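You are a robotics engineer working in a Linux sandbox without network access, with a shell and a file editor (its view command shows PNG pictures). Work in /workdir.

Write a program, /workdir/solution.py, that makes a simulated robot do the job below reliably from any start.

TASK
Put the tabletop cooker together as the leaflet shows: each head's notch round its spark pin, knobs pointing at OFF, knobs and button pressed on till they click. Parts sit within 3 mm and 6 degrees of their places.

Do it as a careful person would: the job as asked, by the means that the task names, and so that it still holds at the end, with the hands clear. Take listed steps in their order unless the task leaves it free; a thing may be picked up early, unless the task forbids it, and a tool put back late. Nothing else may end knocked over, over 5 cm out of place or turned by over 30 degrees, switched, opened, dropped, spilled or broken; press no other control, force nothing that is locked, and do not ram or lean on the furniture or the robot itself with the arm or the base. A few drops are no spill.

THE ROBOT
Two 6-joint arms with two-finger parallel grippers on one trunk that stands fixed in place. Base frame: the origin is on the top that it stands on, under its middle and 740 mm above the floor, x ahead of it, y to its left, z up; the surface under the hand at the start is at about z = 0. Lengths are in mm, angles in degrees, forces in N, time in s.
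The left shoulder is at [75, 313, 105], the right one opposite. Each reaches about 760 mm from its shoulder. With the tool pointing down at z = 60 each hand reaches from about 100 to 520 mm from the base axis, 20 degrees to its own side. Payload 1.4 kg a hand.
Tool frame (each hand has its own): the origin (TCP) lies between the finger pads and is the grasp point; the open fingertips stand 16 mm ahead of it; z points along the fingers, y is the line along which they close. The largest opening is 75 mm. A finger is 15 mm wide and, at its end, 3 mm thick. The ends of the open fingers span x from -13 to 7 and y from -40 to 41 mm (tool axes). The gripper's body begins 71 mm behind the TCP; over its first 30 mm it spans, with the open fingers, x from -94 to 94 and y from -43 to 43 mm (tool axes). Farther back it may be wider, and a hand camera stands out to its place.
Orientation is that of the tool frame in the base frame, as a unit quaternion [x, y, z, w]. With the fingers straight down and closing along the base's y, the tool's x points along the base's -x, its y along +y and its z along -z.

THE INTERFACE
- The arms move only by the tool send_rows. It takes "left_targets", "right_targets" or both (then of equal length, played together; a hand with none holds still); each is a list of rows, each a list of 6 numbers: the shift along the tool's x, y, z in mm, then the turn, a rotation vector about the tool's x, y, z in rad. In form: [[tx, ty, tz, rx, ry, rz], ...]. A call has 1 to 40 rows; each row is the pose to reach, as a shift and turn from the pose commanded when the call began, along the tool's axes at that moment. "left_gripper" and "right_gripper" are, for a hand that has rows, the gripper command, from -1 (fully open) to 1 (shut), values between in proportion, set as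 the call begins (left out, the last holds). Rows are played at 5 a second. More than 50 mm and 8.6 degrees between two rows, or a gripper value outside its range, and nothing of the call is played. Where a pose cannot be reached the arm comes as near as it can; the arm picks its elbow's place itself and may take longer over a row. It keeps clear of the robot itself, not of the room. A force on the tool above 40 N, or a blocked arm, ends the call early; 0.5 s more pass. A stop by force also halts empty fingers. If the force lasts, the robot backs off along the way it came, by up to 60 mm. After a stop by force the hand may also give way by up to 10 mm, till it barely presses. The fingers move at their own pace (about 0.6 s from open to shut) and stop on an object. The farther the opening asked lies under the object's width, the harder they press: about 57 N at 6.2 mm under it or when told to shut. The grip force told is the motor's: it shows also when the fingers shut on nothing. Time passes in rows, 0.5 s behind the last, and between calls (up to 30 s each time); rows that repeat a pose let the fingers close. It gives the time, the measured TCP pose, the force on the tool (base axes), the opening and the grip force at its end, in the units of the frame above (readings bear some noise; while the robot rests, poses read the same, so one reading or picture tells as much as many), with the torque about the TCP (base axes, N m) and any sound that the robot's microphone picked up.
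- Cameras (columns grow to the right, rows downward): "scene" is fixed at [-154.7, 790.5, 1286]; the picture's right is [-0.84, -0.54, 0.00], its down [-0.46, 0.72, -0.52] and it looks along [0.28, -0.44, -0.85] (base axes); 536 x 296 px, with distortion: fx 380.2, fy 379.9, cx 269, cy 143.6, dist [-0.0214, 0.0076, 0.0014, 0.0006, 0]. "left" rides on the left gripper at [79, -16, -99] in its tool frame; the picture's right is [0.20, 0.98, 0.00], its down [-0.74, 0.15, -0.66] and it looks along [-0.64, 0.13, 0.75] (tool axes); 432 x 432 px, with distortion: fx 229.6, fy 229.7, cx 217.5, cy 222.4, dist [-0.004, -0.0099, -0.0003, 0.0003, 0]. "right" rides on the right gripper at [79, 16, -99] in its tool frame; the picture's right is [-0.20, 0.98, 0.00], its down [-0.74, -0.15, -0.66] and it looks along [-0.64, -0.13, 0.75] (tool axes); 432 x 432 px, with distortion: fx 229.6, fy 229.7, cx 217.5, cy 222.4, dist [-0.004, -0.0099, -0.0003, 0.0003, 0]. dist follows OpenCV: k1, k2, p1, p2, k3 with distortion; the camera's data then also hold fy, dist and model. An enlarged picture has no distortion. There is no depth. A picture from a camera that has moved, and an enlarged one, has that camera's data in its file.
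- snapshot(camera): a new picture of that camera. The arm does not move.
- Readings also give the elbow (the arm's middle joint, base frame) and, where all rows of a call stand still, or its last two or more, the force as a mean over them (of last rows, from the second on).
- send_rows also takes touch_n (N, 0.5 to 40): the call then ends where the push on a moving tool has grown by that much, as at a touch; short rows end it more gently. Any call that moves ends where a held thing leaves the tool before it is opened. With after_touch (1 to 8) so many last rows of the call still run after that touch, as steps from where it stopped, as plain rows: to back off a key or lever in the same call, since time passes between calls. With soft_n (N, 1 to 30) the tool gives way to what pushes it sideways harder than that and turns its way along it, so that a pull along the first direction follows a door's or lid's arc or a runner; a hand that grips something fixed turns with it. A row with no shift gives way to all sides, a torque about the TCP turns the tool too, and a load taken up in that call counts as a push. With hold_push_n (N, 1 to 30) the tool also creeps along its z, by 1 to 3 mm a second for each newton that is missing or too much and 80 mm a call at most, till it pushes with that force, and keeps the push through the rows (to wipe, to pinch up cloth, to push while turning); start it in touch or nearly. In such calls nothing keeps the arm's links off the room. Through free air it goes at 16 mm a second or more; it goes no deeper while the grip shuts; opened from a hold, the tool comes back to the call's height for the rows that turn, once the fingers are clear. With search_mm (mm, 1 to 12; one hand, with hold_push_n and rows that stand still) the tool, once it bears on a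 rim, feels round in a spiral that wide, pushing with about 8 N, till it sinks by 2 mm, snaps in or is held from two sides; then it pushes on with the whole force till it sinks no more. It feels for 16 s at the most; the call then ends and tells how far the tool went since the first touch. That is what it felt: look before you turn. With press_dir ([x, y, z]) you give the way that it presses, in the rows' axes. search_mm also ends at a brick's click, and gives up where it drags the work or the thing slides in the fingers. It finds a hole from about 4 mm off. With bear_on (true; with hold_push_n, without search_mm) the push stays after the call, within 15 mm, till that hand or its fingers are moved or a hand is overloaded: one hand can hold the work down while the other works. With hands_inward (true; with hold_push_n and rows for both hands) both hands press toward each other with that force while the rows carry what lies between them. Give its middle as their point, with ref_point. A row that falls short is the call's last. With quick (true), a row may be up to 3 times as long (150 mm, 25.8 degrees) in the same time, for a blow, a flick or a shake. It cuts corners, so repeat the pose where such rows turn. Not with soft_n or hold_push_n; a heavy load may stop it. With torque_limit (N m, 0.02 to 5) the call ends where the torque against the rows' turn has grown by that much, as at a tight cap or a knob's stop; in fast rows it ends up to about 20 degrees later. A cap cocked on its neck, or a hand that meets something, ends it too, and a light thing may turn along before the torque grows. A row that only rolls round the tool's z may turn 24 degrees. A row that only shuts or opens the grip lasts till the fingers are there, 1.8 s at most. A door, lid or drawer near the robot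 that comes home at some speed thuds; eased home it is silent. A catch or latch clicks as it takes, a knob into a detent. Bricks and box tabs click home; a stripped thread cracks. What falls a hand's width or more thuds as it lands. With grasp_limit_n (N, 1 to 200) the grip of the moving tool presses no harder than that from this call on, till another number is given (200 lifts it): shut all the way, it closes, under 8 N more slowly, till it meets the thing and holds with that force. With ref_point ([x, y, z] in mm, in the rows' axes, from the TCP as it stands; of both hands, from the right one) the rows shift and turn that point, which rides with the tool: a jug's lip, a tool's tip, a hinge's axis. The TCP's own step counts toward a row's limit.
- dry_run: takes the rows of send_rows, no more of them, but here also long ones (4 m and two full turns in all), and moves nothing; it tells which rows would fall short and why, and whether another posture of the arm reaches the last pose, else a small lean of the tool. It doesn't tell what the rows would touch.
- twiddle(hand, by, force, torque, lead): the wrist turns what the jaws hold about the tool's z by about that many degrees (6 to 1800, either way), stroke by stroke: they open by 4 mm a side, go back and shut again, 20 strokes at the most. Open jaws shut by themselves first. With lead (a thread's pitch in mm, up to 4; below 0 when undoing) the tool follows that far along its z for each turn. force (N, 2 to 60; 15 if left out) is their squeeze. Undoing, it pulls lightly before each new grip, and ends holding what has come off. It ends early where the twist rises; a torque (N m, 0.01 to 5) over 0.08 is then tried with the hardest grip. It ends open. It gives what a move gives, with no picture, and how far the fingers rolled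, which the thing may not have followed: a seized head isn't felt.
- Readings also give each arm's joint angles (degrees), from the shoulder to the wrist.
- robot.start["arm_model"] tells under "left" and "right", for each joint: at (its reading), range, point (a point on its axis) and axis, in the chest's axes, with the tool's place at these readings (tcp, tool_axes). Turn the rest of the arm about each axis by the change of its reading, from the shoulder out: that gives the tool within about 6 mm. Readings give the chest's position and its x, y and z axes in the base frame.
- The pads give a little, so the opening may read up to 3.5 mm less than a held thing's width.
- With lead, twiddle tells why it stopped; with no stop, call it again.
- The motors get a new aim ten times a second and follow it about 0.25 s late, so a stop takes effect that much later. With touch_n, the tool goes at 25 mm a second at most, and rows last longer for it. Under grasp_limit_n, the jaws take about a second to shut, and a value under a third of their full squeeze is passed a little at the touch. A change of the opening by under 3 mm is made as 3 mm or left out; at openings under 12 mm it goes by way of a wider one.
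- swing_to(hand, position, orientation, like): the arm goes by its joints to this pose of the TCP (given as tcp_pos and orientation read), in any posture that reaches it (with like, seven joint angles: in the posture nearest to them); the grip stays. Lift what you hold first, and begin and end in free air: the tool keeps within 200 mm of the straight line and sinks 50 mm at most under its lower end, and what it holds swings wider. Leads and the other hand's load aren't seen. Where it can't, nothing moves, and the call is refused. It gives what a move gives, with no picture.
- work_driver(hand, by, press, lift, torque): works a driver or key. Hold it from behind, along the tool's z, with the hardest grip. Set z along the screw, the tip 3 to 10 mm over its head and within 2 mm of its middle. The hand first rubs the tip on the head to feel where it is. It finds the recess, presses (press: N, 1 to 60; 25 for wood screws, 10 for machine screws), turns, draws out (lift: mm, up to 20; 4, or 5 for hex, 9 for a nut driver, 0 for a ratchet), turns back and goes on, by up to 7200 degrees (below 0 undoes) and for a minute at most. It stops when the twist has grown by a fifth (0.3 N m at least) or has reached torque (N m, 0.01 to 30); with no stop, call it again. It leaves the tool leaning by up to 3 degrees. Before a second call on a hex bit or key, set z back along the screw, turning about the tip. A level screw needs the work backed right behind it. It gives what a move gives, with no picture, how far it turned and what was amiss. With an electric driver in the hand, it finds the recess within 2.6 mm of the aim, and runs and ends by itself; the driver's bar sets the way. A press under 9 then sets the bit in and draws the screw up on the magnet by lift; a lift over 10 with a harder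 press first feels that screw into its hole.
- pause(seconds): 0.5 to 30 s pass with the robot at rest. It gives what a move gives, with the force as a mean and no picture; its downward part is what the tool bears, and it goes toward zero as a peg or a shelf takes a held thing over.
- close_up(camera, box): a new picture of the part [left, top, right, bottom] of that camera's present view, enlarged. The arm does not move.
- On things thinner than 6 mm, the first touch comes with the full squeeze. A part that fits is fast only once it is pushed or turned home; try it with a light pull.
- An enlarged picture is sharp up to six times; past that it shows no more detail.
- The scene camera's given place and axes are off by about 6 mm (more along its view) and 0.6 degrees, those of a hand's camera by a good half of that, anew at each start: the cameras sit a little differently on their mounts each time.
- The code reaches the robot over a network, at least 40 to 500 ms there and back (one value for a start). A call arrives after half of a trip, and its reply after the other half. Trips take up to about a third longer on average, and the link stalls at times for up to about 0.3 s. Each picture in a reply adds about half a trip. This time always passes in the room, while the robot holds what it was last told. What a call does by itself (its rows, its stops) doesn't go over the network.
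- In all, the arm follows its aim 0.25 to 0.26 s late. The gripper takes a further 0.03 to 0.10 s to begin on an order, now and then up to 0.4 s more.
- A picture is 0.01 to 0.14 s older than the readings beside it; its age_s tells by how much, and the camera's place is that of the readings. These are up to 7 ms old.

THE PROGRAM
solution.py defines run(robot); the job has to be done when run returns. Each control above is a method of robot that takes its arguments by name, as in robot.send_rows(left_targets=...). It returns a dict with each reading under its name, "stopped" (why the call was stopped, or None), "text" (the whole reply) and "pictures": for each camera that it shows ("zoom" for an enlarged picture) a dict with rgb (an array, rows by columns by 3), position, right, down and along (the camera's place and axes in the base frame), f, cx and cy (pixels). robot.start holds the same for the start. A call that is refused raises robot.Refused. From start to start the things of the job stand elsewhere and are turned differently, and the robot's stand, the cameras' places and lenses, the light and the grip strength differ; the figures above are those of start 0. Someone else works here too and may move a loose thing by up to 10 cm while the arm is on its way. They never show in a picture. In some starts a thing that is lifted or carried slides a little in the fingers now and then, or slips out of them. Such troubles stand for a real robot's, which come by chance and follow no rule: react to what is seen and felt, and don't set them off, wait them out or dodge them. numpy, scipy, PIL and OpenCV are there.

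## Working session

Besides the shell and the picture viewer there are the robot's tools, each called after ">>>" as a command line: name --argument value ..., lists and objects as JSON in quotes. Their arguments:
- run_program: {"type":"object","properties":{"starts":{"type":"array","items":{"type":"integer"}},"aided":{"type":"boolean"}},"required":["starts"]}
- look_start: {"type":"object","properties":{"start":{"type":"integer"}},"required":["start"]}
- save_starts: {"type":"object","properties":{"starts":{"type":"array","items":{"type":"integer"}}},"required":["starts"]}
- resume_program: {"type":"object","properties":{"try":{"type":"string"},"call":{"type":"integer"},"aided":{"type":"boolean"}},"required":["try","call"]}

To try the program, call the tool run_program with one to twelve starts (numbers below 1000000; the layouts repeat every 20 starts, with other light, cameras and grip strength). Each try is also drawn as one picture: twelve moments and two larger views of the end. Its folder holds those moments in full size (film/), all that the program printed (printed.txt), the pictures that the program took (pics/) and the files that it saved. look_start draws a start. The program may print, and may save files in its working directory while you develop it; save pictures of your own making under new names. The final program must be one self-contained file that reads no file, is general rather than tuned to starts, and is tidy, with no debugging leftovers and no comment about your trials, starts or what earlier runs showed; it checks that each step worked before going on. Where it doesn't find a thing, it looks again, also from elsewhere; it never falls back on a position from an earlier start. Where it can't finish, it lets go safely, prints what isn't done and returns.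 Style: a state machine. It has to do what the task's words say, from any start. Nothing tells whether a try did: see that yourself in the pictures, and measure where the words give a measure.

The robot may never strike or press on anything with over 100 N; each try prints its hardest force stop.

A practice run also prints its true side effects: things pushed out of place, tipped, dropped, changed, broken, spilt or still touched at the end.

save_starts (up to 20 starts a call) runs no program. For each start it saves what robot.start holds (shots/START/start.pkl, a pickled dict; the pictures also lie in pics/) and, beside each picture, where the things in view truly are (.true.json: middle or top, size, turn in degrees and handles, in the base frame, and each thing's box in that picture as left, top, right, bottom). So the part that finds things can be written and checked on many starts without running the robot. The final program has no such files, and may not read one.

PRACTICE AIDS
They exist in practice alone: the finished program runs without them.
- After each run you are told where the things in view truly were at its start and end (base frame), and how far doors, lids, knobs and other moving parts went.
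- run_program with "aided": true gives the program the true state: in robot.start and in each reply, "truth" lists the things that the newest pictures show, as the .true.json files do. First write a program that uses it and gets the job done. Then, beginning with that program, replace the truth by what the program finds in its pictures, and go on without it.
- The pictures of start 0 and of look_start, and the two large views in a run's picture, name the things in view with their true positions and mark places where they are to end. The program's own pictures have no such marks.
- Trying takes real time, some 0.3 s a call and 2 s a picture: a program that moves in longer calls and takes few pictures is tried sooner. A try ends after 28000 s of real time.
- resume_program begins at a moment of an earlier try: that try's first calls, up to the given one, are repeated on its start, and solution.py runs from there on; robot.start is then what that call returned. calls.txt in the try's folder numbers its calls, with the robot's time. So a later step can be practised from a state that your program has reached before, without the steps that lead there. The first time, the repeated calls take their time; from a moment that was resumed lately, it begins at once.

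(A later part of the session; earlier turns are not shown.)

>>> run_program --starts '[0,3,6,9,11,14]' --aided true

```text
start 0: the program ran to its end; ended at 2090 s after 1307 calls; force stops 0; side effects: none; picture: runs/024_start0/film.png
truly, at the start (base frame, mm): tabletop cooker middle [358.0, 130.0, 41.0], turned -90.0 degrees; drip ring middle [220.0, 548.0, 14.0], turned -171.0 degrees; burner head middle [413.0, 362.0, 20.0], turned -115.0 degrees; flame ring middle [373.0, 558.0, 17.0], turned 47.0 degrees; burner lid middle [204.0, 338.0, 12.0], turned -6.0 degrees; pan support middle [522.0, 516.0, 28.0], turned -85.0 degrees; drip ring middle [244.0, -268.0, 16.0], turned -27.0 degrees; burner head middle [398.0, -110.0, 20.0], turned -68.0 degrees; flame ring middle [454.0, -198.0, 17.0], turned 33.0 degrees; burner lid middle [253.0, -80.0, 16.0], turned -80.0 degrees; pan support middle [452.0, -316.0, 28.0], turned -104.0 degrees; cooker knob middle [585.0, 376.0, 14.0], turned 85.0 degrees; cooker knob middle [529.0, -140.0, 19.0], turned -98.0 degrees; spark button middle [365.0, 488.0, 19.0], turned 72.0 degrees; drying board middle [353.0, -191.0, 5.0], turned -93.0 degrees; drying board middle [373.0, 445.0, 5.0], turned -90.0 degrees
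truly, at the end (base frame, mm): tabletop cooker middle [358.0, 130.0, 41.0], turned -90.0 degrees; drip ring middle [386.0, 208.0, 62.0], turned 98.0 degrees; burner head middle [386.0, 208.0, 70.0], turned -90.0 degrees; flame ring middle [386.0, 209.0, 81.0], turned -49.0 degrees; burner lid middle [386.0, 209.0, 88.0], turned -62.0 degrees; pan support middle [387.0, 208.0, 79.0], turned -90.0 degrees; drip ring middle [386.0, 52.0, 62.0], turned 1.0 degrees; burner head middle [387.0, 52.0, 70.0], turned -90.0 degrees; flame ring middle [387.0, 52.0, 81.0], turned -25.0 degrees; burner lid middle [387.0, 51.0, 88.0], turned -19.0 degrees; pan support middle [386.0, 52.0, 79.0], turned 0.0 degrees; cooker knob middle [268.0, 208.0, 72.0], turned -90.0 degrees; cooker knob middle [268.0, 52.0, 72.0], turned -90.0 degrees; spark button middle [268.0, 130.0, 67.0], turned 113.0 degrees; drying board middle [353.0, -191.0, 5.0], turned -93.0 degrees; drying board middle [373.0, 445.0, 5.0], turned -90.0 degrees

start 3: the program ran to its end; ended at 2491 s after 1305 calls; force stops 0; side effects: none; picture: runs/024_start3/film.png
truly, at the start (base frame, mm): tabletop cooker middle [370.0, 75.0, 41.0], turned -93.0 degrees; drip ring middle [254.0, 482.0, 16.0], turned -72.0 degrees; burner head middle [400.0, 358.0, 20.0], turned 91.0 degrees; flame ring middle [331.0, 327.0, 17.0], turned -90.0 degrees; burner lid middle [206.0, 311.0, 14.0], turned -129.0 degrees; pan support middle [423.0, 481.0, 33.0], turned 162.0 degrees; drip ring middle [280.0, -329.0, 16.0], turned -139.0 degrees; burner head middle [413.0, -152.0, 20.0], turned -65.0 degrees; flame ring middle [333.0, -152.0, 17.0], turned -90.0 degrees; pan support middle [462.0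, -367.0, 28.0], turned -85.0 degrees; cooker knob middle [491.0, 355.0, 24.0], turned 170.0 degrees; cooker knob middle [496.0, -187.0, 24.0], turned -90.0 degrees; spark button middle [267.0, 383.0, 19.0], turned -116.0 degrees; drying board middle [373.0, -235.0, 5.0], turned -90.0 degrees; drying board middle [371.0, 410.0, 5.0], turned -90.0 degrees; cooker leaflet middle [643.0, 80.0, 133.0], turned -90.0 degrees
truly, at the end (base frame, mm): tabletop cooker middle [370.0, 75.0, 41.0], turned -93.0 degrees; drip ring middle [402.0, 152.0, 62.0], turned -140.0 degrees; burner head middle [403.0, 152.0, 70.0], turned -93.0 degrees; flame ring middle [331.0, 327.0, 17.0], turned -90.0 degrees; burner lid middle [206.0, 311.0, 14.0], turned -129.0 degrees; pan support middle [423.0, 481.0, 33.0], turned 162.0 degrees; drip ring middle [394.0, -5.0, 62.0], turned -86.0 degrees; burner head middle [394.0, -5.0, 70.0], turned -94.0 degrees; flame ring middle [314.0, -105.0, 32.0], turned 116.0 degrees; burner lid middle [258.0, -165.0, 16.0], turned 31.0 degrees; pan support middle [462.0, -367.0, 28.0], turned -85.0 degrees; cooker knob middle [492.0, 355.0, 24.0], turned 170.0 degrees; cooker knob middle [496.0, -187.0, 24.0], turned -90.0 degrees; drying board middle [373.0, -235.0, 5.0], turned -90.0 degrees; drying board middle [371.0, 410.0, 5.0], turned -90.0 degrees; cooker leaflet middle [643.0, 80.0, 133.0], turned -90.0 degrees

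start 6: the program ran to its end; ended at 2265 s after 1408 calls; force stops 0; side effects: none; picture: runs/024_start6/film.png
truly, at the start (base frame, mm): tabletop cooker middle [331.0, 125.0, 41.0], turned -93.0 degrees; drip ring middle [232.0, 566.0, 16.0], turned 127.0 degrees; burner head middle [363.0, 362.0, 20.0], turned -115.0 degrees; flame ring middle [283.0, 362.0, 17.0], turned -90.0 degrees; burner lid middle [169.0, 343.0, 16.0], turned -170.0 degrees; pan support middle [401.0, 535.0, 28.0], turned -93.0 degrees; drip ring middle [227.0, -276.0, 16.0], turned 5.0 degrees; burner head middle [415.0, -154.0, 20.0], turned -100.0 degrees; flame ring middle [305.0, -89.0, 17.0], turned 5.0 degrees; burner lid middle [175.0, -111.0, 16.0], turned -67.0 degrees; pan support middle [411.0, -295.0, 28.0], turned 26.0 degrees; cooker knob middle [463.0, 372.0, 24.0], turned -90.0 degrees; cooker knob middle [493.0, -117.0, 20.0], turned -5.0 degrees; spark button middle [311.0, 425.0, 19.0], turned -90.0 degrees; drying board middle [323.0, 445.0, 5.0], turned -90.0 degrees; drying board middle [323.0, -185.0, 5.0], turned -90.0 degrees
truly, at the end (base frame, mm): tabletop cooker middle [330.0, 125.0, 41.0], turned -93.0 degrees; drip ring middle [363.0, 202.0, 62.0], turned 53.0 degrees; burner head middle [362.0, 201.0, 70.0], turned -93.0 degrees; flame ring middle [362.0, 200.0, 81.0], turned -122.0 degrees; burner lid middle [362.0, 200.0, 88.0], turned 161.0 degrees; pan support middle [362.0, 202.0, 79.0], turned 177.0 degrees; drip ring middle [354.0, 45.0, 62.0], turned 19.0 degrees; burner head middle [355.0, 45.0, 70.0], turned -93.0 degrees; flame ring middle [355.0, 44.0, 81.0], turned 98.0 degrees; burner lid middle [354.0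, 45.0, 88.0], turned 170.0 degrees; pan support middle [355.0, 45.0, 79.0], turned 87.0 degrees; cooker knob middle [244.0, 207.0, 72.0], turned -93.0 degrees; cooker knob middle [237.0, 51.0, 72.0], turned -93.0 degrees; spark button middle [241.0, 129.0, 67.0], turned 148.0 degrees; drying board middle [323.0, -185.0, 5.0], turned -90.0 degrees; drying board middle [325.0, 445.0, 5.0], turned -90.0 degrees

start 9: the program ran to its end; ended at 4686 s after 2183 calls; force stops 1, the hardest at 40 N; side effects: none; picture: runs/024_start9/film.png
truly, at the start (base frame, mm): tabletop cooker middle [358.0, 130.0, 41.0], turned -90.0 degrees; drip ring middle [225.0, 554.0, 14.0], turned 35.0 degrees; burner head middle [413.0, 362.0, 20.0], turned -115.0 degrees; flame ring middle [278.0, 330.0, 17.0], turned -83.0 degrees; burner lid middle [253.0, 417.0, 16.0], turned -172.0 degrees; pan support middle [508.0, 532.0, 28.0], turned 19.0 degrees; drip ring middle [237.0, -263.0, 16.0], turned -50.0 degrees; burner head middle [365.0, -116.0, 20.0], turned 109.0 degrees; flame ring middle [354.0, -269.0, 17.0], turned -64.0 degrees; pan support middle [489.0, -223.0, 28.0], turned -94.0 degrees; cooker knob middle [524.0, 402.0, 24.0], turned -89.0 degrees; cooker knob middle [444.0, -93.0, 24.0], turned -88.0 degrees; spark button middle [360.0, 452.0, 19.0], turned -12.0 degrees; drying board middle [373.0, 445.0, 5.0], turned -90.0 degrees; drying board middle [327.0, -181.0, 5.0], turned -88.0 degrees; napkin middle [154.0, 839.0, 17.0], its own corners [[125.0, 813.0, 1.0], [70.0, 874.0, 10.0], [194.0, 982.0, 1.0], [226.0, 742.0, 4.0]], 32% lying open
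truly, at the end (base frame, mm): tabletop cooker middle [358.0, 130.0, 41.0], turned -90.0 degrees; drip ring middle [387.0, 208.0, 62.0], turned -54.0 degrees; burner head middle [387.0, 208.0, 70.0], turned -91.0 degrees; flame ring middle [387.0, 208.0, 81.0], turned -158.0 degrees; burner lid middle [388.0, 208.0, 88.0], turned 142.0 degrees; pan support middle [386.0, 208.0, 79.0], turned 0.0 degrees; drip ring middle [386.0, 52.0, 62.0], turned 14.0 degrees; burner head middle [386.0, 52.0, 70.0], turned -91.0 degrees; flame ring middle [387.0, 51.0, 81.0], turned -36.0 degrees; burner lid middle [385.0, 209.0, 100.0], turned -164.0 degrees; pan support middle [386.0, 52.0, 79.0], turned 0.0 degrees; cooker knob middle [268.0, 52.0, 72.0], turned -89.0 degrees; drying board middle [327.0, -181.0, 5.0], turned -88.0 degrees; drying board middle [373.0, 445.0, 5.0], turned -90.0 degrees; cooker leaflet middle [643.0, 130.0, 133.0], turned -90.0 degrees

start 11: the program ran to its end; ended at 2653 s after 1589 calls; force stops 0; side effects: none; picture: runs/024_start11/film.png
truly, at the start (base frame, mm): tabletop cooker middle [358.0, 80.0, 41.0], turned -90.0 degrees; drip ring middle [224.0, 523.0, 13.0], turned -129.0 degrees; burner head middle [413.0, 312.0, 20.0], turned -115.0 degrees; flame ring middle [322.0, 285.0, 17.0], turned -118.0 degrees; burner lid middle [229.0, 338.0, 16.0], turned 103.0 degrees; pan support middle [472.0, 440.0, 33.0], turned 86.0 degrees; drip ring middle [213.0, -337.0, 15.0], turned 163.0 degrees; burner head middle [382.0, -169.0, 20.0], turned 41.0 degrees; burner lid middle [334.0, -254.0, 16.0], turned 89.0 degrees; pan support middle [460.0, -305.0, 33.0], turned 163.0 degrees; cooker knob middle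 [511.0, 320.0, 24.0], turned -157.0 degrees; cooker knob middle [487.0, -170.0, 24.0], turned -94.0 degrees; spark button middle [367.0, 466.0, 19.0], turned -27.0 degrees; drying board middle [362.0, -245.0, 5.0], turned -94.0 degrees; drying board middle [373.0, 395.0, 5.0], turned -90.0 degrees; cooker leaflet middle [645.0, 103.0, 133.0], turned -90.0 degrees
truly, at the end (base frame, mm): tabletop cooker middle [358.0, 80.0, 41.0], turned -90.0 degrees; drip ring middle [386.0, 158.0, 62.0], turned 144.0 degrees; burner head middle [386.0, 2.0, 70.0], turned -90.0 degrees; flame ring middle [386.0, 157.0, 81.0], turned 167.0 degrees; burner lid middle [386.0, 157.0, 88.0], turned 43.0 degrees; pan support middle [386.0, 158.0, 79.0], turned 90.0 degrees; drip ring middle [387.0, 2.0, 62.0], turned -92.0 degrees; burner head middle [386.0, 158.0, 70.0], turned -90.0 degrees; flame ring middle [387.0, 2.0, 81.0], turned -3.0 degrees; burner lid middle [386.0, 2.0, 88.0], turned -99.0 degrees; pan support middle [386.0, 2.0, 79.0], turned -180.0 degrees; cooker knob middle [511.0, 320.0, 24.0], turned -157.0 degrees; cooker knob middle [689.0, -101.0, 14.0], turned 95.0 degrees; drying board middle [362.0, -245.0, 5.0], turned -94.0 degrees; drying board middle [373.0, 395.0, 5.0], turned -90.0 degrees; cooker leaflet middle [645.0, 103.0, 133.0], turned -90.0 degrees

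start 14: the program ran to its end; ended at 2931 s after 1421 calls; force stops 0; side effects: none; picture: runs/024_start14/film.png
truly, at the start (base frame, mm): tabletop cooker middle [374.0, 78.0, 41.0], turned -90.0 degrees; drip ring middle [240.0, 526.0, 14.0], turned 102.0 degrees; burner head middle [413.0, 312.0, 20.0], turned -115.0 degrees; flame ring middle [306.0, 424.0, 17.0], turned -179.0 degrees; burner lid middle [219.0, 369.0, 16.0], turned -143.0 degrees; pan support middle [472.0, 440.0, 33.0], turned -91.0 degrees; drip ring middle [204.0, -326.0, 14.0], turned 41.0 degrees; burner head middle [371.0, -127.0, 20.0], turned 179.0 degrees; flame ring middle [222.0, -139.0, 17.0], turned 75.0 degrees; burner lid middle [340.0, -260.0, 16.0], turned -127.0 degrees; pan support middle [455.0, -314.0, 28.0], turned -176.0 degrees; cooker knob middle [590.0, 331.0, 14.0], turned -3.0 degrees; cooker knob middle [497.0, -193.0, 24.0], turned 164.0 degrees; spark button middle [339.0, 358.0, 19.0], turned -101.0 degrees; drying board middle [373.0, -235.0, 5.0], turned -90.0 degrees; drying board middle [373.0, 395.0, 5.0], turned -90.0 degrees
truly, at the end (base frame, mm): tabletop cooker middle [374.0, 78.0, 41.0], turned -90.0 degrees; drip ring middle [402.0, 156.0, 62.0], turned 11.0 degrees; burner head middle [402.0, 156.0, 70.0], turned -90.0 degrees; flame ring middle [402.0, 156.0, 81.0], turned 62.0 degrees; burner lid middle [402.0, 156.0, 88.0], turned -144.0 degrees; pan support middle [402.0, 156.0, 79.0], turned -90.0 degrees; drip ring middle [401.0, -1.0, 62.0], turned -178.0 degrees; burner head middle [402.0, 0.0, 70.0], turned -91.0 degrees; flame ring middle [402.0, 0.0, 81.0], turned 75.0 degrees; burner lid middle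 [403.0, 0.0, 88.0], turned -83.0 degrees; pan support middle [402.0, 0.0, 79.0], turned 180.0 degrees; cooker knob middle [590.0, 331.0, 14.0], turned -3.0 degrees; cooker knob middle [702.0, -225.0, 13.0], turned -103.0 degrees; drying board middle [373.0, -235.0, 5.0], turned -90.0 degrees; drying board middle [373.0, 395.0, 5.0], turned -90.0 degrees; cooker leaflet middle [642.0, 81.0, 133.0], turned -90.0 degrees
```

```bash
cd /workdir; cat dev/v.sh; for s in 0 6; do echo "#### $s"; dev/v.sh $s "FORCED|gap|anchor|DROP|FOUND|SETBACK|cpu" 170; done
```

```text
#!/bin/bash
# v.sh START PATTERN [width]
d=$(ls -d /workdir/runs/*_start$1 | tail -1); grep -E "$2" $d/dbg.txt | sed 's/np.float[0-9]*//g; s/  */ /g; s/\.0,/,/g' | cut -c1-${3:-170}
#### 0
[116 224s] FORCED ['right hand out of reach, approached as far as the arm can: row 2 (row 2: joint 4 at its end (1 is at the shoulder); short by 15.0 mm and 0.0 degrees)'
[117 225s] gap [-0.1 -0.2 0.1 -0.2 0.1 -0. ]
[119 228s] anchor False [ 0.2 0. -0.5 0.2 0.1 0.1]
[177 303s] SETBACK the burner head is no longer where it was
[297 479s] DROP flame ring (457.4 -204.2 124.9 y-54.9 t73.5)
[300 485s] SETBACK dropped
[349 560s] FOUND flame ring 0.67 (561.8 -118.5 1.2 y0.8 t1.0) true ([562, -118, 7.0], 0)
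[413 661s] DROP flame ring (348.5 554.5 125.5 y-74.9 t73.1)
[416 667s] SETBACK dropped
[459 733s] FOUND flame ring 0.72 (356.2 673.2 13.0 y-83.6 t178.2) true None
[496 821s] FOUND flame ring 0.66 (267.3 -225.9 28.9 y110.4 t90.4) true ([268, -226, 33.0], 90)
[528 881s] FOUND flame ring 0.75 (342.3 -164.0 11.5 y-178.2 t0.5) true ([341, -164, 17.0], 0)
[569 965s] DROP lid (239.6 -134.5 119.3 y-65.1 t69.8)
[572 971s] SETBACK dropped
[620 1052s] FOUND lid 0.74 (164.5 -191.4 1.0 y0.7 t3.6) true ([162, -192, 6.0], 0)
[641 1098s] SETBACK the lid is no longer where it was
[689 1175s] FOUND lid 0.74 (161.8 -192.7 2.6 y0.1 t1.7) true ([162, -192, 6.0], 0)
[1076 1630s] DROP spark button (425.3 504.9 135.6 y99.8 t87.9)
[1079 1637s] SETBACK dropped
[1122 1700s] FOUND spark button 0.6 (607.0 527.4 13.9 y-77.6 t179.1) true ([607, 527, 9.0], 180)
[1126 1723s] FOUND spark button 0.06 (362.0 484.0 18.0 y0.0 t0.0) true ([607, 527, 9.0], 180)
[1130 1747s] FOUND spark button 0.08 (382.0 454.0 18.0 y0.0 t0.0) true ([607, 527, 9.0], 180)
[1134 1770s] FOUND spark button 0.06 (332.0 464.0 18.0 y0.0 t0.0) true ([607, 527, 9.0], 180)
[1138 1792s] FOUND spark button 0.1 (398.0 488.0 18.0 y0.0 t0.0) true ([607, 527, 9.0], 180)
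[1142 1816s] FOUND spark button 0.4 (374.0 518.0 18.0 y0.0 t0.0) true ([607, 527, 9.0], 180)
[1146 1840s] FOUND spark button 0.26 (332.0 504.0 18.0 y0.0 t0.0) true ([607, 527, 9.0], 180)
[1197 1934s] FOUND spark button 0.78 (252.6 -228.7 15.9 y79.7 t89.2) true ([253, -228, 20.0], 90)
[1250 2008s] FOUND spark button 0.89 (113.8 122.2 9.4 y-120.0 t1.0) true ([112, 125, 9.0], 0)
[1307 2090s] cpu 538.26
#### 6
[122 261s] FORCED ['right hand out of reach, approached as far as the arm can: row 2 (row 2: joint 4 at its end (1 is at the shoulder); short by 31.0 mm and 0.0 degrees)'
[123 262s] gap [ 0.1 -1.2 0.4 0.4 0. 0. ]
[125 265s] anchor False [ 0.1 -0.3 -0.1 0.2 0.1 0.2]
[264 473s] DROP flame ring (286.8 -134.2 119.2 y66.3 t76.9)
[267 480s] SETBACK dropped
[311 557s] FOUND flame ring 0.78 (303.4 -140.9 15.0 y0.1 t0.1) true ([302, -139, 17.0], 0)
[400 716s] DROP lid (222.4 -145.5 116.5 y-96.5 t70.1)
[403 724s] SETBACK dropped
[450 804s] FOUND lid 0.9 (279.3 -152.1 9.7 y-0.0 t0.8) true ([278, -151, 16.0], 0)
[470 847s] SETBACK the lid is no longer where it was
[516 931s] FOUND lid 0.9 (227.5 -101.5 11.4 y0.0 t0.7) true ([225, -100, 16.0], 0)
[587 1043s] SETBACK the left arm stopped: stopped in row 5 (left hand): the held thing left the tool; the commanded pose is now the measured one
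[608 1073s] anchor False [-0.2 -0. 0.1 -0. -0.1 -0.1]
[631 1117s] FOUND lid 0.9 (167.5 332.1 15.9 y0.0 t3.3) true ([167, 335, 16.0], 0)
[889 1478s] DROP knob (510.2 392.6 127.8 y-76.8 t80.3)
[892 1485s] SETBACK dropped
[938 1564s] FOUND knob 0.75 (628.0 541.0 20.2 y-78.8 t91.7) true ([626, 538, 17.0], 90)
[1052 1706s] FOUND knob 0.83 (236.5 386.3 24.3 y-29.8 t0.3) true ([236, 388, 24.0], 0)
[1097 1802s] DROP spark button (353.3 454.4 128.0 y66.8 t71.0)
[1100 1809s] SETBACK dropped
[1145 1884s] FOUND spark button 0.74 (305.5 307.1 10.0 y-5.7 t90.6) true ([305, 309, 10.0], 90)
[1218 1972s] SETBACK the fingers missed the spark button
[1261 2049s] FOUND spark button 0.77 (351.2 306.9 10.2 y11.6 t90.3) true ([350, 308, 10.0], 90)
[1344 2159s] FOUND spark button 0.89 (258.6 402.3 18.6 y119.5 t0.1) true ([259, 403, 19.0], 0)
[1408 2264s] cpu 442.18
```

```bash
cd /workdir; for s in 3; do echo "#### $s"; dev/v.sh $s "anchor|DROP|FOUND|SETBACK|plan |cpu" 190; done
```

```text
#### 3
[108 215s] plan drip ring 0 (278.7 -328.5 7.7 y-0.1 t0.8) right cost 0.78 0.78 hold (0, -53, 9) lean 10 cant 0 goal (398.7 -3.8 55.1 y56.9 t0.0) [[-23, -10, 120, 60, -1, 8], [33, 39, 49, 83,
[120 237s] anchor False [-0.1 -0.2 -0.5 0.2 -0. -0.1]
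[142 263s] plan drip ring 1 (253.0 481.5 8.7 y0.1 t1.4) left cost 0.31 0.31 hold (0, -53, 9) lean 0 cant 0 goal (407.2 152.0 55.1 y-63.1 t0.0) [[33, 9, 103, 65, -1, 0], [-32, 30, 64, 84, 0, 
[174 307s] plan burner head 0 (414.8 -152.5 8.2 y25.4 t0.6) right cost 5.34 5.34 hold (0, 0, 9) lean 15 cant 0 goal (398.7 -3.8 59.6 y-3.1 t0.0) [[21, 22, 85, 59, -9, -22], [40, 36, 53, 78, 
[205 348s] plan burner head 1 (401.6 358.0 8.6 y-178.7 t0.7) left cost 6.48 6.48 hold (0, 0, 9) lean 0 cant 0 goal (407.2 152.0 59.6 y-3.1 t0.0) [[18, 16, 95, 66, 0, -96], [-28, 28, 66, 83, 
[215 373s] DROP burner head (420.0 398.2 124.8 y-8.4 t71.8)
[218 383s] SETBACK dropped
[264 455s] FOUND burner head 0.49 (405.7 152.2 51.5 y8.8 t177.6) true ([394, -5, 70.0], 0)
[269 490s] FOUND burner head 0.62 (223.6 -168.3 13.3 y140.1 t89.5) true ([394, -5, 70.0], 0)
[460 530s] plan burner head 1 (213.4 -168.3 13.2 y140.1 t89.5) right cost inf 18.85 hold (0, 0, (28.85739633725806)) lean 79 cant 0 goal (166.6 45.3 16.4 y-154.4 t34.8) [[29, 8, 108, 73, -7,
[467 639s] SETBACK the burner head is no longer where it was
[513 710s] FOUND burner head 0.47 (405.5 152.6 51.9 y29.7 t178.1) true ([394, -5, 70.0], 0)
[517 740s] FOUND burner head 0.54 (464.5 392.9 32.8 y-84.8 t33.6) true ([463, 392, 34.0], 33)
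[521 770s] FOUND burner head 0.29 (244.0 -166.0 19.2 y0.0 t0.0) true ([394, -5, 70.0], 0)
[525 798s] FOUND burner head 0.56 (503.8 485.9 27.0 y9.6 t137.2) true ([463, 392, 34.0], 33)
[529 829s] FOUND burner head 0.34 (202.0 324.0 19.2 y0.0 t0.0) true ([463, 392, 34.0], 33)
[533 866s] FOUND burner head 0.39 (476.0 -334.0 19.2 y0.0 t0.0) true ([394, -5, 70.0], 0)
[537 900s] FOUND burner head 0.49 (486.9 217.1 77.7 y96.0 t53.9) true ([463, 392, 34.0], 33)
[542 940s] FOUND burner head 0.42 (443.9 -39.7 96.9 y19.5 t45.4) true ([394, -5, 70.0], 0)
[553 986s] SETBACK no hand can take the burner head
[599 1058s] FOUND burner head 0.61 (466.2 391.5 30.2 y-60.2 t32.8) true ([463, 392, 34.0], 33)
[603 1096s] FOUND burner head 0.52 (406.4 151.6 60.3 y-20.5 t179.6) true ([394, -5, 70.0], 0)
[608 1133s] FOUND burner head 0.41 (244.0 -166.0 19.2 y0.0 t0.0) true ([394, -5, 70.0], 0)
[612 1167s] FOUND burner head 0.3 (202.0 324.0 19.2 y0.0 t0.0) true ([463, 392, 34.0], 33)
[616 1202s] FOUND burner head 0.58 (499.6 498.8 25.0 y73.4 t135.3) true ([463, 392, 34.0], 33)
[620 1233s] FOUND burner head 0.18 (256.0 390.0 19.2 y0.0 t0.0) true ([463, 392, 34.0], 33)
[624 1269s] FOUND burner head 0.64 (476.5 199.2 114.2 y-16.1 t52.1) true ([463, 392, 34.0], 33)
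[806 1306s] plan burner head 1 (468.4 199.2 108.0 y-16.1 t52.1) left cost inf 33.27 hold (0, 0, 9) lean 60 cant 0 goal (326.0 398.0 21.5 y30.0 t25.0) [[-8, 34, 45, 89, 13, -3], [19, -20, 130
[816 1424s] SETBACK the fingers missed the burner head
[863 1497s] FOUND burner head 0.53 (405.6 152.1 50.3 y-4.5 t179.3) true ([394, -5, 70.0], 0)
[867 1533s] FOUND burner head 0.58 (468.8 223.3 96.8 y-144.9 t129.2) true ([463, 392, 34.0], 33)
[872 1572s] FOUND burner head 0.41 (244.0 -166.0 19.2 y0.0 t0.0) true ([394, -5, 70.0], 0)
[876 1606s] FOUND burner head 0.32 (202.0 324.0 19.2 y0.0 t0.0) true ([463, 392, 34.0], 33)
[880 1642s] FOUND burner head 0.65 (464.6 392.3 32.1 y-60.3 t33.6) true ([463, 392, 34.0], 33)
[890 1682s] plan burner head 1 (462.9 397.7 23.5 y-60.3 t33.6) left cost 6.84 6.84 hold (0, 0, 9) lean 20 cant 0 goal (407.2 152.0 59.6 y-3.1 t0.0) [[2, 35, 66, 78, -13, 69], [-24, 11, 88, 5
[917 1719s] plan flame ring 0 (334.5 -151.5 8.1 y-0.1 t0.4) right cost 3.98 3.98 hold (0, 0, 9) lean 15 cant 0 goal (398.7 -3.8 73.0 y11.9 t0.0) [[27, 7, 104, 54, 0, 13], [40, 35, 50, 80, 0,
[928 1741s] DROP flame ring (366.5 -178.1 129.3 y-47.9 t81.0)
[931 1748s] SETBACK dropped
[977 1820s] FOUND flame ring 0.8 (315.6 -103.8 29.2 y-3.7 t82.5) true ([314, -105, 32.0], 83)
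[993 1872s] SETBACK no hand can take the flame ring
[1039 1942s] FOUND flame ring 0.79 (315.2 -104.3 30.2 y-4.0 t82.6) true ([314, -105, 32.0], 83)
[1055 1994s] SETBACK no hand can take the flame ring
[1101 2063s] FOUND flame ring 0.78 (315.5 -103.6 29.2 y-3.7 t82.5) true ([314, -105, 32.0], 83)
[1117 2115s] SETBACK no hand can take the flame ring
[1163 2188s] FOUND flame ring 0.8 (315.4 -103.9 29.7 y4.2 t82.6) true ([314, -105, 32.0], 83)
[1179 2239s] SETBACK no hand can take the flame ring
[1225 2310s] FOUND flame ring 0.78 (315.4 -103.3 28.8 y9.3 t82.4) true ([314, -105, 32.0], 83)
[1241 2362s] SETBACK no hand can take the flame ring
[1287 2432s] FOUND flame ring 0.79 (315.6 -103.6 29.2 y-3.7 t82.5) true ([314, -105, 32.0], 83)
[1303 2485s] SETBACK no hand can take the flame ring
[1305 2490s] cpu 1032.73
```

```bash
cd /workdir; for s in 9; do echo "#### $s"; dev/v.sh $s "DROP|FOUND|SETBACK|cpu|CHECK [a-z]" 150 | awk '!/FOUND/ || $0 !~ / 0\.[0-3][0-9]* \(/'; done
```

```text
#### 9
[141 220s] CHECK drip ring 0 [ 0.1 -0.2 -0.1 0.1 -0.2 -0.1] 1
[181 262s] CHECK drip ring 1 [ 0.5 0.1 0.3 0.1 -0. 0.3] 1
[192 280s] SETBACK the left arm stopped: stopped in row 13 (left hand): the held thing left the tool; the commanded pose is now the measured one
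[237 342s] FOUND burner head 0.71 (409.2 -207.9 35.6 y-164.5 t56.1) true ([407, -208, 39.0], 56)
[240 370s] RECHECK drip ring 1 [0.5 0.1 0.3 0.1 0. 0.3] 1
[244 375s] RECHECK drip ring 0 [ 0.3 -1.1 0. 0.1 -0.2 0.3] 1
[474 466s] CHECK burner head 0 [-1. 0.4 0.3 -0.6 -0.5 -0.4] 1
[484 482s] DROP burner head (444.2 363.2 125.4 y-88.8 t72.0)
[487 488s] SETBACK dropped
[539 562s] FOUND burner head 0.9 (499.0 409.2 36.5 y38.6 t37.1) true ([498, 409, 36.0], 38)
[542 590s] RECHECK burner head 0 [-0.7 0.3 0.2 -0.2 -0.6 -0.1] 1
[545 592s] RECHECK drip ring 1 [ 0.5 -0. 0.4 0.1 -0. 0.2] 1
[548 594s] RECHECK drip ring 0 [ 0.3 -0.4 0.3 0. -0.2 0. ] 1
[584 632s] CHECK burner head 1 [ 0.3 0.1 0.4 -0.1 -0.3 -0.2] 1
[614 664s] CHECK flame ring 0 [ 0.2 0.8 0.2 0.2 -0.2 0.2] 1
[650 702s] CHECK flame ring 1 [-0.2 -0. 0.3 -0. -0.3 0. ] 1
[661 720s] DROP lid (293.2 -146.0 121.5 y-103.5 t80.4)
[664 727s] SETBACK dropped
[710 792s] FOUND lid 0.74 (285.8 -327.6 4.1 y0.9 t6.2) true ([286, -327, 8.0], 7)
[713 811s] RECHECK flame ring 1 [ 0. 0.3 0.5 -0.2 -0.1 0.2] 1
[716 813s] RECHECK flame ring 0 [-0. 1. 0.1 -0.4 -0.3 -0.1] 1
[719 816s] RECHECK drip ring 1 [ 0.5 0. 0.3 0. -0. 0.1] 1
[722 818s] RECHECK drip ring 0 [ 0.3 -0.4 0.5 -0.3 0.1 -0. ] 1
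[755 855s] CHECK lid 0 [-0.2 -0.3 0. -0. 0.2 0.2] 1
[780 884s] CHECK lid 1 [ 0.2 -0.2 0.7 -0. 1.2 -0. ] 1
[815 924s] CHECK pan support 0 [ 0.6 0.1 -0.1 0. 0.1 0.1] 1
[826 941s] SETBACK the left arm stopped: stopped in row 4 (left hand): the held thing left the tool; the commanded pose is now the measured one
[870 1003s] FOUND pan support 0.84 (502.0 534.6 27.6 y17.8 t5.2) true ([502, 533, 28.0], 5)
[873 1038s] RECHECK pan support 0 [ 0.9 -0.2 -0.4 -0.2 -0.2 0. ] 1
[876 1040s] RECHECK lid 1 [-0.3 -0.3 0.7 0. 0.8 0.1] 1
[879 1042s] RECHECK lid 0 [-0.3 1. 0.4 -0.2 -0.2 -0.2] 1
[882 1045s] RECHECK drip ring 1 [ 0.4 -1.2 0.7 -0.1 -0.2 0. ] 1
[885 1047s] RECHECK drip ring 0 [ 0.3 -0.3 0.5 -0.1 -0.2 -0. ] 1
[911 1078s] CHECK pan support 1 [-0.1 -0.3 0.3 0.2 0. -0.1] 1
[953 1123s] CHECK knob 0 [-0.4 -0.3 -0.1 -0.4 0.4 0.9] 1
[965 1144s] DROP knob (584.0 416.7 119.1 y-54.6 t76.3)
[968 1149s] SETBACK dropped
[1015 1211s] FOUND knob 0.93 (271.2 51.2 73.8 y0.6 t0.5) true ([268, 52, 72.0], 0)
[1019 1251s] FOUND knob 0.55 (321.6 108.0 56.3 y178.3 t104.4) true ([268, 52, 72.0], 0)
[1023 1292s] FOUND knob 0.56 (382.1 57.8 78.0 y21.9 t150.1) true ([268, 52, 72.0], 0)
[1031 1367s] FOUND knob 0.56 (546.5 361.7 14.5 y-97.7 t122.4) true ([721, 290, 17.0], 0)
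[1035 1406s] FOUND knob 0.58 (378.8 210.6 85.0 y71.5 t109.9) true ([268, 52, 72.0], 0)
[1039 1442s] FOUND knob 0.46 (432.4 261.0 69.3 y33.9 t93.4) true ([268, 52, 72.0], 0)
[1043 1479s] FOUND knob 0.46 (455.5 302.5 17.7 y-73.5 t152.8) true ([721, 290, 17.0], 0)
[1047 1516s] FOUND knob 0.47 (317.8 262.1 83.4 y-85.2 t110.6) true ([268, 52, 72.0], 0)
[1051 1556s] FOUND knob 0.52 (462.1 117.5 106.2 y-83.3 t134.3) true ([268, 52, 72.0], 0)
[1056 1597s] FOUND knob 0.48 (440.7 6.0 59.5 y61.7 t108.9) true ([268, 52, 72.0], 0)
[1060 1634s] RECHECK knob 0 [-0.4 0.1 -0.1 -0.1 0.3 0.7] 1
[1063 1636s] RECHECK pan support 0 [ 0.8 -0.2 -0.5 -0.4 -0.2 0. ] 1
[1066 1638s] RECHECK lid 0 [-0.2 1.5 0.2 -0.8 -0.2 -0.4] 1
[1069 1640s] RECHECK drip ring 0 [ 0.3 -0.4 0.4 -0.3 -0. -0.2] 1
[1069 1640s] SETBACK no hand can take the knob
[1113 1698s] FOUND knob 0.94 (271.8 52.6 73.0 y0.8 t0.7) true ([268, 52, 72.0], 0)
[1117 1736s] FOUND knob 0.56 (377.1 56.8 92.4 y70.9 t99.9) true ([268, 52, 72.0], 0)
[1121 1774s] FOUND knob 0.6 (441.1 81.3 109.1 y101.7 t48.6) true ([268, 52, 72.0], 0)
[1125 1812s] FOUND knob 0.59 (548.5 359.8 11.7 y-92.9 t125.3) true ([721, 290, 17.0], 0)
[1133 1889s] FOUND knob 0.4 (336.0 262.0 69.7 y0.0 t0.0) true ([268, 52, 72.0], 0)
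[1139 1936s] FOUND knob 0.7 (451.5 1.6 75.9 y145.0 t40.3) true ([268, 52, 72.0], 0)
[1142 1968s] RECHECK knob 0 [-0.1 0.5 -0.2 -0.1 0.3 0.7] 1
[1145 1971s] RECHECK pan support 1 [-0.1 -0.3 0.3 0.1 0. -0.1] 1
[1148 1973s] RECHECK lid 1 [-0.5 -0.4 -0.3 0. 0.3 0.1] 1
[1151 1975s] RECHECK lid 0 [-0.8 0.4 0.1 -0.4 -0.5 -0.1] 1
[1154 1978s] RECHECK drip ring 1 [ 0.6 0.2 0.3 0.2 -0.2 0. ] 1
[1157 1980s] RECHECK drip ring 0 [ 0.2 -0.3 0.4 -0.3 -0.2 -0.1] 1
[1238 2006s] SETBACK the fingers missed the knob
[1282 2063s] FOUND knob 0.96 (274.5 51.4 72.3 y1.2 t1.4) true ([268, 52, 72.0], 0)
[1287 2105s] FOUND knob 0.48 (467.8 -14.0 85.5 y-99.1 t119.3) true ([268, 52, 72.0], 0)
[1292 2146s] FOUND knob 0.63 (444.3 90.5 100.5 y104.2 t47.4) true ([268, 52, 72.0], 0)
[1296 2183s] RECHECK knob 0 [-0.5 -0.8 0.5 -0.5 0.8 1. ] 1
[1300 2190s] RECHECK pan support 1 [-0.1 -0.3 0.3 0.2 -0. -0.1] 1
[1303 2192s] RECHECK lid 1 [ 0.3 -0.2 0.9 0.2 0.7 0.1] 1
[1307 2198s] RECHECK lid 0 [-0.9 -0.2 0.6 -0.2 -0.1 -0.4] 1
[1311 2205s] RECHECK drip ring 1 [ 0.2 -0.1 0.5 0.2 -0.3 0.4] 1
[1398 2228s] SETBACK the fingers missed the knob
[1446 2291s] FOUND knob 0.94 (271.4 51.8 75.1 y1.0 t1.0) true ([268, 52, 72.0], 0)
[1450 2328s] FOUND knob 0.48 (341.7 100.5 60.3 y-58.8 t91.6) true ([268, 52, 72.0], 0)
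[1454 2368s] FOUND knob 0.54 (381.4 61.1 90.4 y44.9 t99.7) true ([268, 52, 72.0], 0)
[1462 2445s] FOUND knob 0.46 (343.7 172.5 78.8 y149.7 t71.5) true ([268, 52, 72.0], 0)
[1467 2488s] FOUND knob 0.45 (445.9 13.1 78.8 y90.3 t42.1) true ([268, 52, 72.0], 0)
[1472 2531s] FOUND knob 0.45 (466.0 67.6 101.1 y-88.1 t126.5) true ([268, 52, 72.0], 0)
[1476 2569s] FOUND knob 0.59 (318.3 265.1 60.1 y-179.1 t113.5) true ([268, 52, 72.0], 0)
[1480 2605s] FOUND knob 0.63 (379.4 211.5 94.7 y20.7 t142.8) true ([268, 52, 72.0], 0)
[1483 2637s] RECHECK knob 0 [ 0. 0.4 -0.3 0. 0.3 0.8] 1
[1486 2639s] RECHECK pan support 0 [ 0.2 -0.5 -1.7 -0.5 -0.4 0.1] 1
[1489 2641s] RECHECK lid 0 [-0.3 1.4 0.3 -0.5 -0.1 -0.4] 1
[1492 2642s] RECHECK drip ring 0 [ 0.4 -0.4 0.4 -0.3 -0.1 -0.2] 1
[1502 2653s] SETBACK the fingers missed the knob
[1546 2713s] FOUND knob 0.86 (271.6 52.0 75.2 y0.8 t1.4) true ([268, 52, 72.0], 0)
[1555 2751s] SETBACK the pan support is not seen on its seat
[1598 2809s] FOUND pan support 0.6 (388.8 209.3 77.8 y0.1 t0.2) true ([386, 207, 79.0], 0)
[1602 2849s] FOUND pan support 0.65 (390.6 54.2 80.3 y0.3 t0.2) true ([386, 53, 79.0], 0)
[1611 2886s] SETBACK the lid is not seen on its seat
[1667 2986s] FOUND pan support 0.68 (387.2 209.1 77.9 y0.5 t0.8) true ([386, 207, 79.0], 0)
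[1671 3022s] FOUND knob 0.43 (357.5 224.7 47.9 y-106.5 t35.6) true ([268, 52, 72.0], 0)
[1675 3058s] FOUND lid 0.5 (382.7 49.1 51.9 y1.5 t19.6) true ([386, 52, 88.0], 0)
[1683 3106s] FOUND knob 0.45 (367.5 109.0 101.8 y177.6 t107.1) true ([268, 52, 72.0], 0)
[1687 3143s] FOUND knob 0.59 (317.7 264.7 58.4 y178.4 t107.7) true ([268, 52, 72.0], 0)
[1691 3175s] FOUND lid 0.53 (423.0 141.4 59.7 y-5.1 t119.7) true ([388, 207, 88.0], 0)
[1695 3194s] FOUND lid 0.42 (222.0 344.0 15.0 y0.0 t0.0) true ([388, 207, 88.0], 0)
[1703 3252s] FOUND knob 0.67 (423.5 257.9 48.4 y-43.8 t28.1) true ([268, 52, 72.0], 0)
[1711 3306s] FOUND lid 0.49 (240.7 569.2 31.1 y10.3 t108.5) true ([388, 207, 88.0], 0)
[1715 3329s] FOUND lid 0.48 (426.0 107.6 67.8 y-10.9 t115.8) true ([386, 52, 88.0], 0)
[1726 3378s] RECHECK knob 0 [ 0. 0.6 0.1 -0. 0.2 0.8] 1
[1729 3380s] RECHECK lid 0 [-0.6 1.5 -0.1 -0.4 -0.2 0.1] 1
[1732 3382s] RECHECK drip ring 0 [ 0.1 0.1 0.4 -0.4 -0.2 0.2] 1
[1732 3382s] SETBACK no hand can take the lid
[1788 3502s] FOUND knob 0.86 (272.7 51.9 72.0 y0.9 t1.3) true ([268, 52, 72.0], 0)
[1797 3562s] FOUND lid 0.43 (543.1 375.2 6.8 y-0.2 t56.6) true ([388, 207, 88.0], 0)
[1802 3590s] FOUND lid 0.65 (389.7 52.5 89.1 y0.1 t1.4) true ([386, 52, 88.0], 0)
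[1816 3619s] SETBACK the fingers do not get round the lid
[1868 3716s] FOUND lid 0.6 (389.1 53.5 90.1 y-0.0 t2.3) true ([386, 52, 88.0], 0)
[1880 3802s] FOUND knob 0.5 (433.7 100.8 76.1 y12.5 t66.1) true ([268, 52, 72.0], 0)
[1885 3841s] FOUND lid 0.42 (464.7 -28.7 102.5 y0.2 t52.4) true ([386, 52, 88.0], 0)
[1894 3886s] FOUND knob 0.46 (340.0 157.1 70.6 y-176.2 t46.7) true ([268, 52, 72.0], 0)
[1898 3925s] FOUND knob 0.52 (317.4 264.9 60.7 y176.7 t124.8) true ([268, 52, 72.0], 0)
[1906 3984s] FOUND knob 0.46 (398.6 278.7 83.1 y-172.7 t69.0) true ([268, 52, 72.0], 0)
[1914 4043s] FOUND knob 0.59 (468.7 -16.9 80.9 y13.5 t51.4) true ([268, 52, 72.0], 0)
[1919 4085s] FOUND lid 0.46 (325.2 72.1 95.0 y0.3 t109.3) true ([386, 52, 88.0], 0)
[1923 4111s] FOUND knob 0.56 (414.8 306.4 9.2 y-176.7 t112.9) true ([268, 52, 72.0], 0)
[1931 4169s] FOUND knob 0.48 (431.5 217.3 52.3 y-40.8 t52.6) true ([268, 52, 72.0], 0)
[1935 4204s] FOUND knob 0.49 (380.2 60.8 76.1 y-75.4 t168.9) true ([268, 52, 72.0], 0)
[1943 4262s] FOUND knob 0.59 (421.7 181.7 48.2 y132.0 t72.9) true ([268, 52, 72.0], 0)
[1946 4294s] RECHECK knob 0 [-0. 0.5 0.4 -0.1 0.2 0.9] 1
[1949 4296s] RECHECK lid 0 [ 0.6 -0.3 1.6 -0.4 -0.3 -0. ] 1
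[1974 4315s] SETBACK the lid is no longer where it was
[2025 4401s] FOUND pan support 0.77 (389.4 53.8 80.3 y0.2 t0.3) true ([386, 53, 79.0], 0)
[2029 4440s] FOUND knob 0.85 (271.5 50.1 72.6 y0.4 t0.9) true ([268, 52, 72.0], 0)
[2033 4477s] FOUND lid 0.68 (392.3 46.4 77.9 y0.9 t8.3) true ([386, 52, 88.0], 0)
[2071 4526s] SETBACK the lid and its seat are not both in view
[2085 4546s] FOUND lid 0.85 (401.6 385.8 13.1 y-45.0 t1.5) true ([402, 386, 16.0], 0)
[2136 4610s] SETBACK the lid and its seat are not both in view
[2150 4630s] FOUND lid 0.83 (388.5 388.7 14.6 y-39.5 t1.7) true ([390, 387, 16.0], 0)
[2176 4676s] SETBACK the lid does not go down
[2183 4686s] cpu 3127.77
```

```bash
cd /workdir; for s in 11 14; do echo "#### $s"; dev/v.sh $s "DROP|FOUND|SETBACK|cpu" 150 | awk '!/FOUND/ || $0 !~ / 0\.[0-4][0-9]* \(/'; done
```

```text
#### 11
[201 303s] DROP burner head (357.4 -151.6 126.4 y-60.9 t70.8)
[204 312s] SETBACK dropped
[250 370s] FOUND burner head 0.76 (368.1 -112.1 16.7 y-96.7 t17.2) true ([367, -112, 18.0], 17)
[446 495s] FOUND burner head 0.76 (289.0 430.0 19.0 y60.0 t0.5) true ([288, 430, 20.0], 0)
[586 670s] DROP lid (376.9 -261.2 126.7 y-49.2 t69.2)
[589 676s] SETBACK dropped
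[638 738s] FOUND lid 0.8 (476.7 -210.0 11.6 y-0.0 t0.7) true ([477, -208, 16.0], 0)
[804 943s] DROP knob (546.3 -164.3 120.6 y95.5 t80.4)
[807 950s] SETBACK dropped
[853 1009s] FOUND knob 0.61 (639.2 -113.7 54.3 y69.0 t33.6) true ([689, -101, 14.0], 117)
[862 1087s] FOUND knob 0.51 (450.3 47.2 94.4 y-83.8 t133.6) true ([511, 320, 24.0], 0)
[880 1246s] FOUND knob 0.68 (449.8 179.0 107.5 y78.6 t50.5) true ([511, 320, 24.0], 0)
[1008 1327s] SETBACK the fingers missed the knob
[1055 1386s] FOUND knob 0.53 (460.5 199.3 99.0 y-92.4 t127.9) true ([511, 320, 24.0], 0)
[1067 1502s] FOUND knob 0.53 (454.6 39.8 83.5 y-94.4 t135.6) true ([511, 320, 24.0], 0)
[1071 1540s] FOUND knob 0.6 (457.6 131.1 91.3 y76.3 t48.2) true ([511, 320, 24.0], 0)
[1080 1621s] FOUND knob 0.53 (702.6 -122.2 6.7 y-29.3 t29.4) true ([689, -101, 14.0], 117)
[1084 1658s] FOUND knob 0.65 (398.9 3.4 88.8 y94.7 t43.0) true ([511, 320, 24.0], 0)
[1094 1697s] SETBACK no hand can take the knob
[1141 1755s] FOUND knob 0.6 (427.4 202.5 95.5 y94.6 t57.3) true ([511, 320, 24.0], 0)
[1146 1796s] FOUND knob 0.54 (660.4 -129.4 33.6 y116.3 t29.8) true ([689, -101, 14.0], 117)
[1155 1877s] FOUND knob 0.67 (376.9 160.5 76.3 y-149.8 t161.9) true ([511, 320, 24.0], 0)
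[1164 1912s] SETBACK no hand can take the knob
[1211 1972s] FOUND knob 0.57 (440.5 204.6 76.6 y129.3 t58.0) true ([511, 320, 24.0], 0)
[1219 2044s] FOUND knob 0.58 (409.6 148.3 97.1 y22.4 t54.8) true ([511, 320, 24.0], 0)
[1223 2080s] FOUND knob 0.59 (445.0 38.9 98.8 y-94.6 t133.8) true ([511, 320, 24.0], 0)
[1228 2121s] FOUND knob 0.79 (691.7 -103.2 11.7 y-173.6 t116.7) true ([689, -101, 14.0], 117)
[1247 2168s] SETBACK no hand can take the knob
[1306 2342s] FOUND knob 0.51 (457.0 37.6 80.4 y-97.3 t136.0) true ([511, 320, 24.0], 0)
[1314 2419s] FOUND knob 0.68 (429.5 119.6 86.8 y81.7 t53.1) true ([511, 320, 24.0], 0)
[1424 2481s] SETBACK the fingers missed the knob
[1475 2580s] FOUND knob 0.63 (470.9 124.8 90.7 y47.9 t53.0) true ([511, 320, 24.0], 0)
[1587 2648s] SETBACK the fingers missed the knob
[1589 2653s] cpu 1550.02
#### 14
[191 336s] SETBACK the burner head is no longer where it was
[257 446s] SETBACK the right arm stopped: stopped in row 6 (right hand): the held thing left the tool; the commanded pose is now the measured one
[308 535s] FOUND burner head 0.77 (414.8 -151.3 18.6 y-90.6 t0.4) true ([414, -151, 20.0], 0)
[423 727s] DROP flame ring (340.7 445.1 122.5 y66.1 t76.6)
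[426 734s] SETBACK dropped
[476 810s] FOUND flame ring 0.72 (385.5 397.4 15.7 y-158.1 t178.8) true ([387, 397, 17.0], 180)
[511 880s] FOUND flame ring 0.75 (285.8 384.4 14.7 y-13.7 t178.9) true ([287, 384, 17.0], 180)
[536 952s] FOUND flame ring 0.62 (268.2 -225.5 30.0 y70.5 t90.5) true ([269, -226, 32.0], 90)
[568 1020s] FOUND flame ring 0.64 (174.2 -19.5 5.9 y-169.5 t0.7) true ([173, -20, 7.0], 0)
[798 1318s] DROP knob (542.5 -149.5 130.6 y140.1 t85.4)
[801 1326s] SETBACK dropped
[847 1399s] FOUND knob 0.75 (591.3 331.8 12.9 y86.4 t0.8) true ([590, 331, 14.0], 0)
[851 1438s] FOUND knob 0.5 (661.2 -215.9 31.6 y66.2 t29.5) true ([702, -225, 13.0], 126)
[855 1479s] FOUND knob 0.64 (393.4 161.2 71.3 y53.9 t123.8) true ([590, 331, 14.0], 0)
[865 1521s] SETBACK no hand can take the knob
[911 1591s] FOUND knob 0.73 (591.5 331.9 11.4 y88.4 t2.5) true ([590, 331, 14.0], 0)
[919 1670s] FOUND knob 0.67 (393.6 157.8 76.6 y16.8 t147.6) true ([590, 331, 14.0], 0)
[929 1710s] SETBACK no hand can take the knob
[976 1784s] FOUND knob 0.76 (593.9 331.5 10.2 y87.9 t1.9) true ([590, 331, 14.0], 0)
[984 1864s] FOUND knob 0.52 (394.5 155.2 80.4 y31.8 t120.2) true ([590, 331, 14.0], 0)
[989 1904s] FOUND knob 0.55 (419.2 14.7 94.9 y135.6 t44.2) true ([702, -225, 13.0], 126)
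[993 1942s] FOUND knob 0.7 (440.4 75.1 93.3 y100.7 t44.4) true ([590, 331, 14.0], 0)
[1070 2023s] SETBACK the fingers missed the knob
[1117 2097s] FOUND knob 0.73 (591.2 331.9 13.1 y86.3 t0.6) true ([590, 331, 14.0], 0)
[1121 2136s] FOUND knob 0.6 (652.3 -215.7 33.9 y97.1 t27.9) true ([702, -225, 13.0], 126)
[1126 2177s] FOUND knob 0.82 (438.1 36.1 86.5 y91.4 t40.0) true ([590, 331, 14.0], 0)
[1196 2251s] SETBACK the fingers missed the knob
[1243 2325s] FOUND knob 0.72 (590.8 331.9 12.0 y87.2 t1.5) true ([590, 331, 14.0], 0)
[1247 2365s] FOUND knob 0.7 (394.1 157.9 75.6 y50.2 t159.9) true ([590, 331, 14.0], 0)
[1257 2404s] SETBACK no hand can take the knob
[1304 2479s] FOUND knob 0.75 (594.4 331.4 9.5 y87.7 t1.5) true ([590, 331, 14.0], 0)
[1308 2518s] FOUND knob 0.53 (707.9 -225.1 8.1 y-10.3 t125.9) true ([702, -225, 13.0], 126)
[1313 2561s] FOUND knob 0.57 (393.6 5.7 63.8 y-77.1 t86.9) true ([702, -225, 13.0], 126)
[1317 2599s] FOUND knob 0.6 (457.0 52.2 77.9 y85.5 t44.7) true ([590, 331, 14.0], 0)
[1321 2638s] FOUND knob 0.57 (391.1 156.8 64.6 y-78.6 t94.7) true ([590, 331, 14.0], 0)
[1339 2802s] FOUND knob 0.58 (356.1 166.3 71.9 y-85.9 t115.7) true ([590, 331, 14.0], 0)
[1343 2841s] FOUND knob 0.63 (463.9 15.6 75.5 y78.2 t46.5) true ([702, -225, 13.0], 126)
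[1419 2925s] SETBACK the fingers do not get round the knob
[1421 2931s] cpu 1364.72
```

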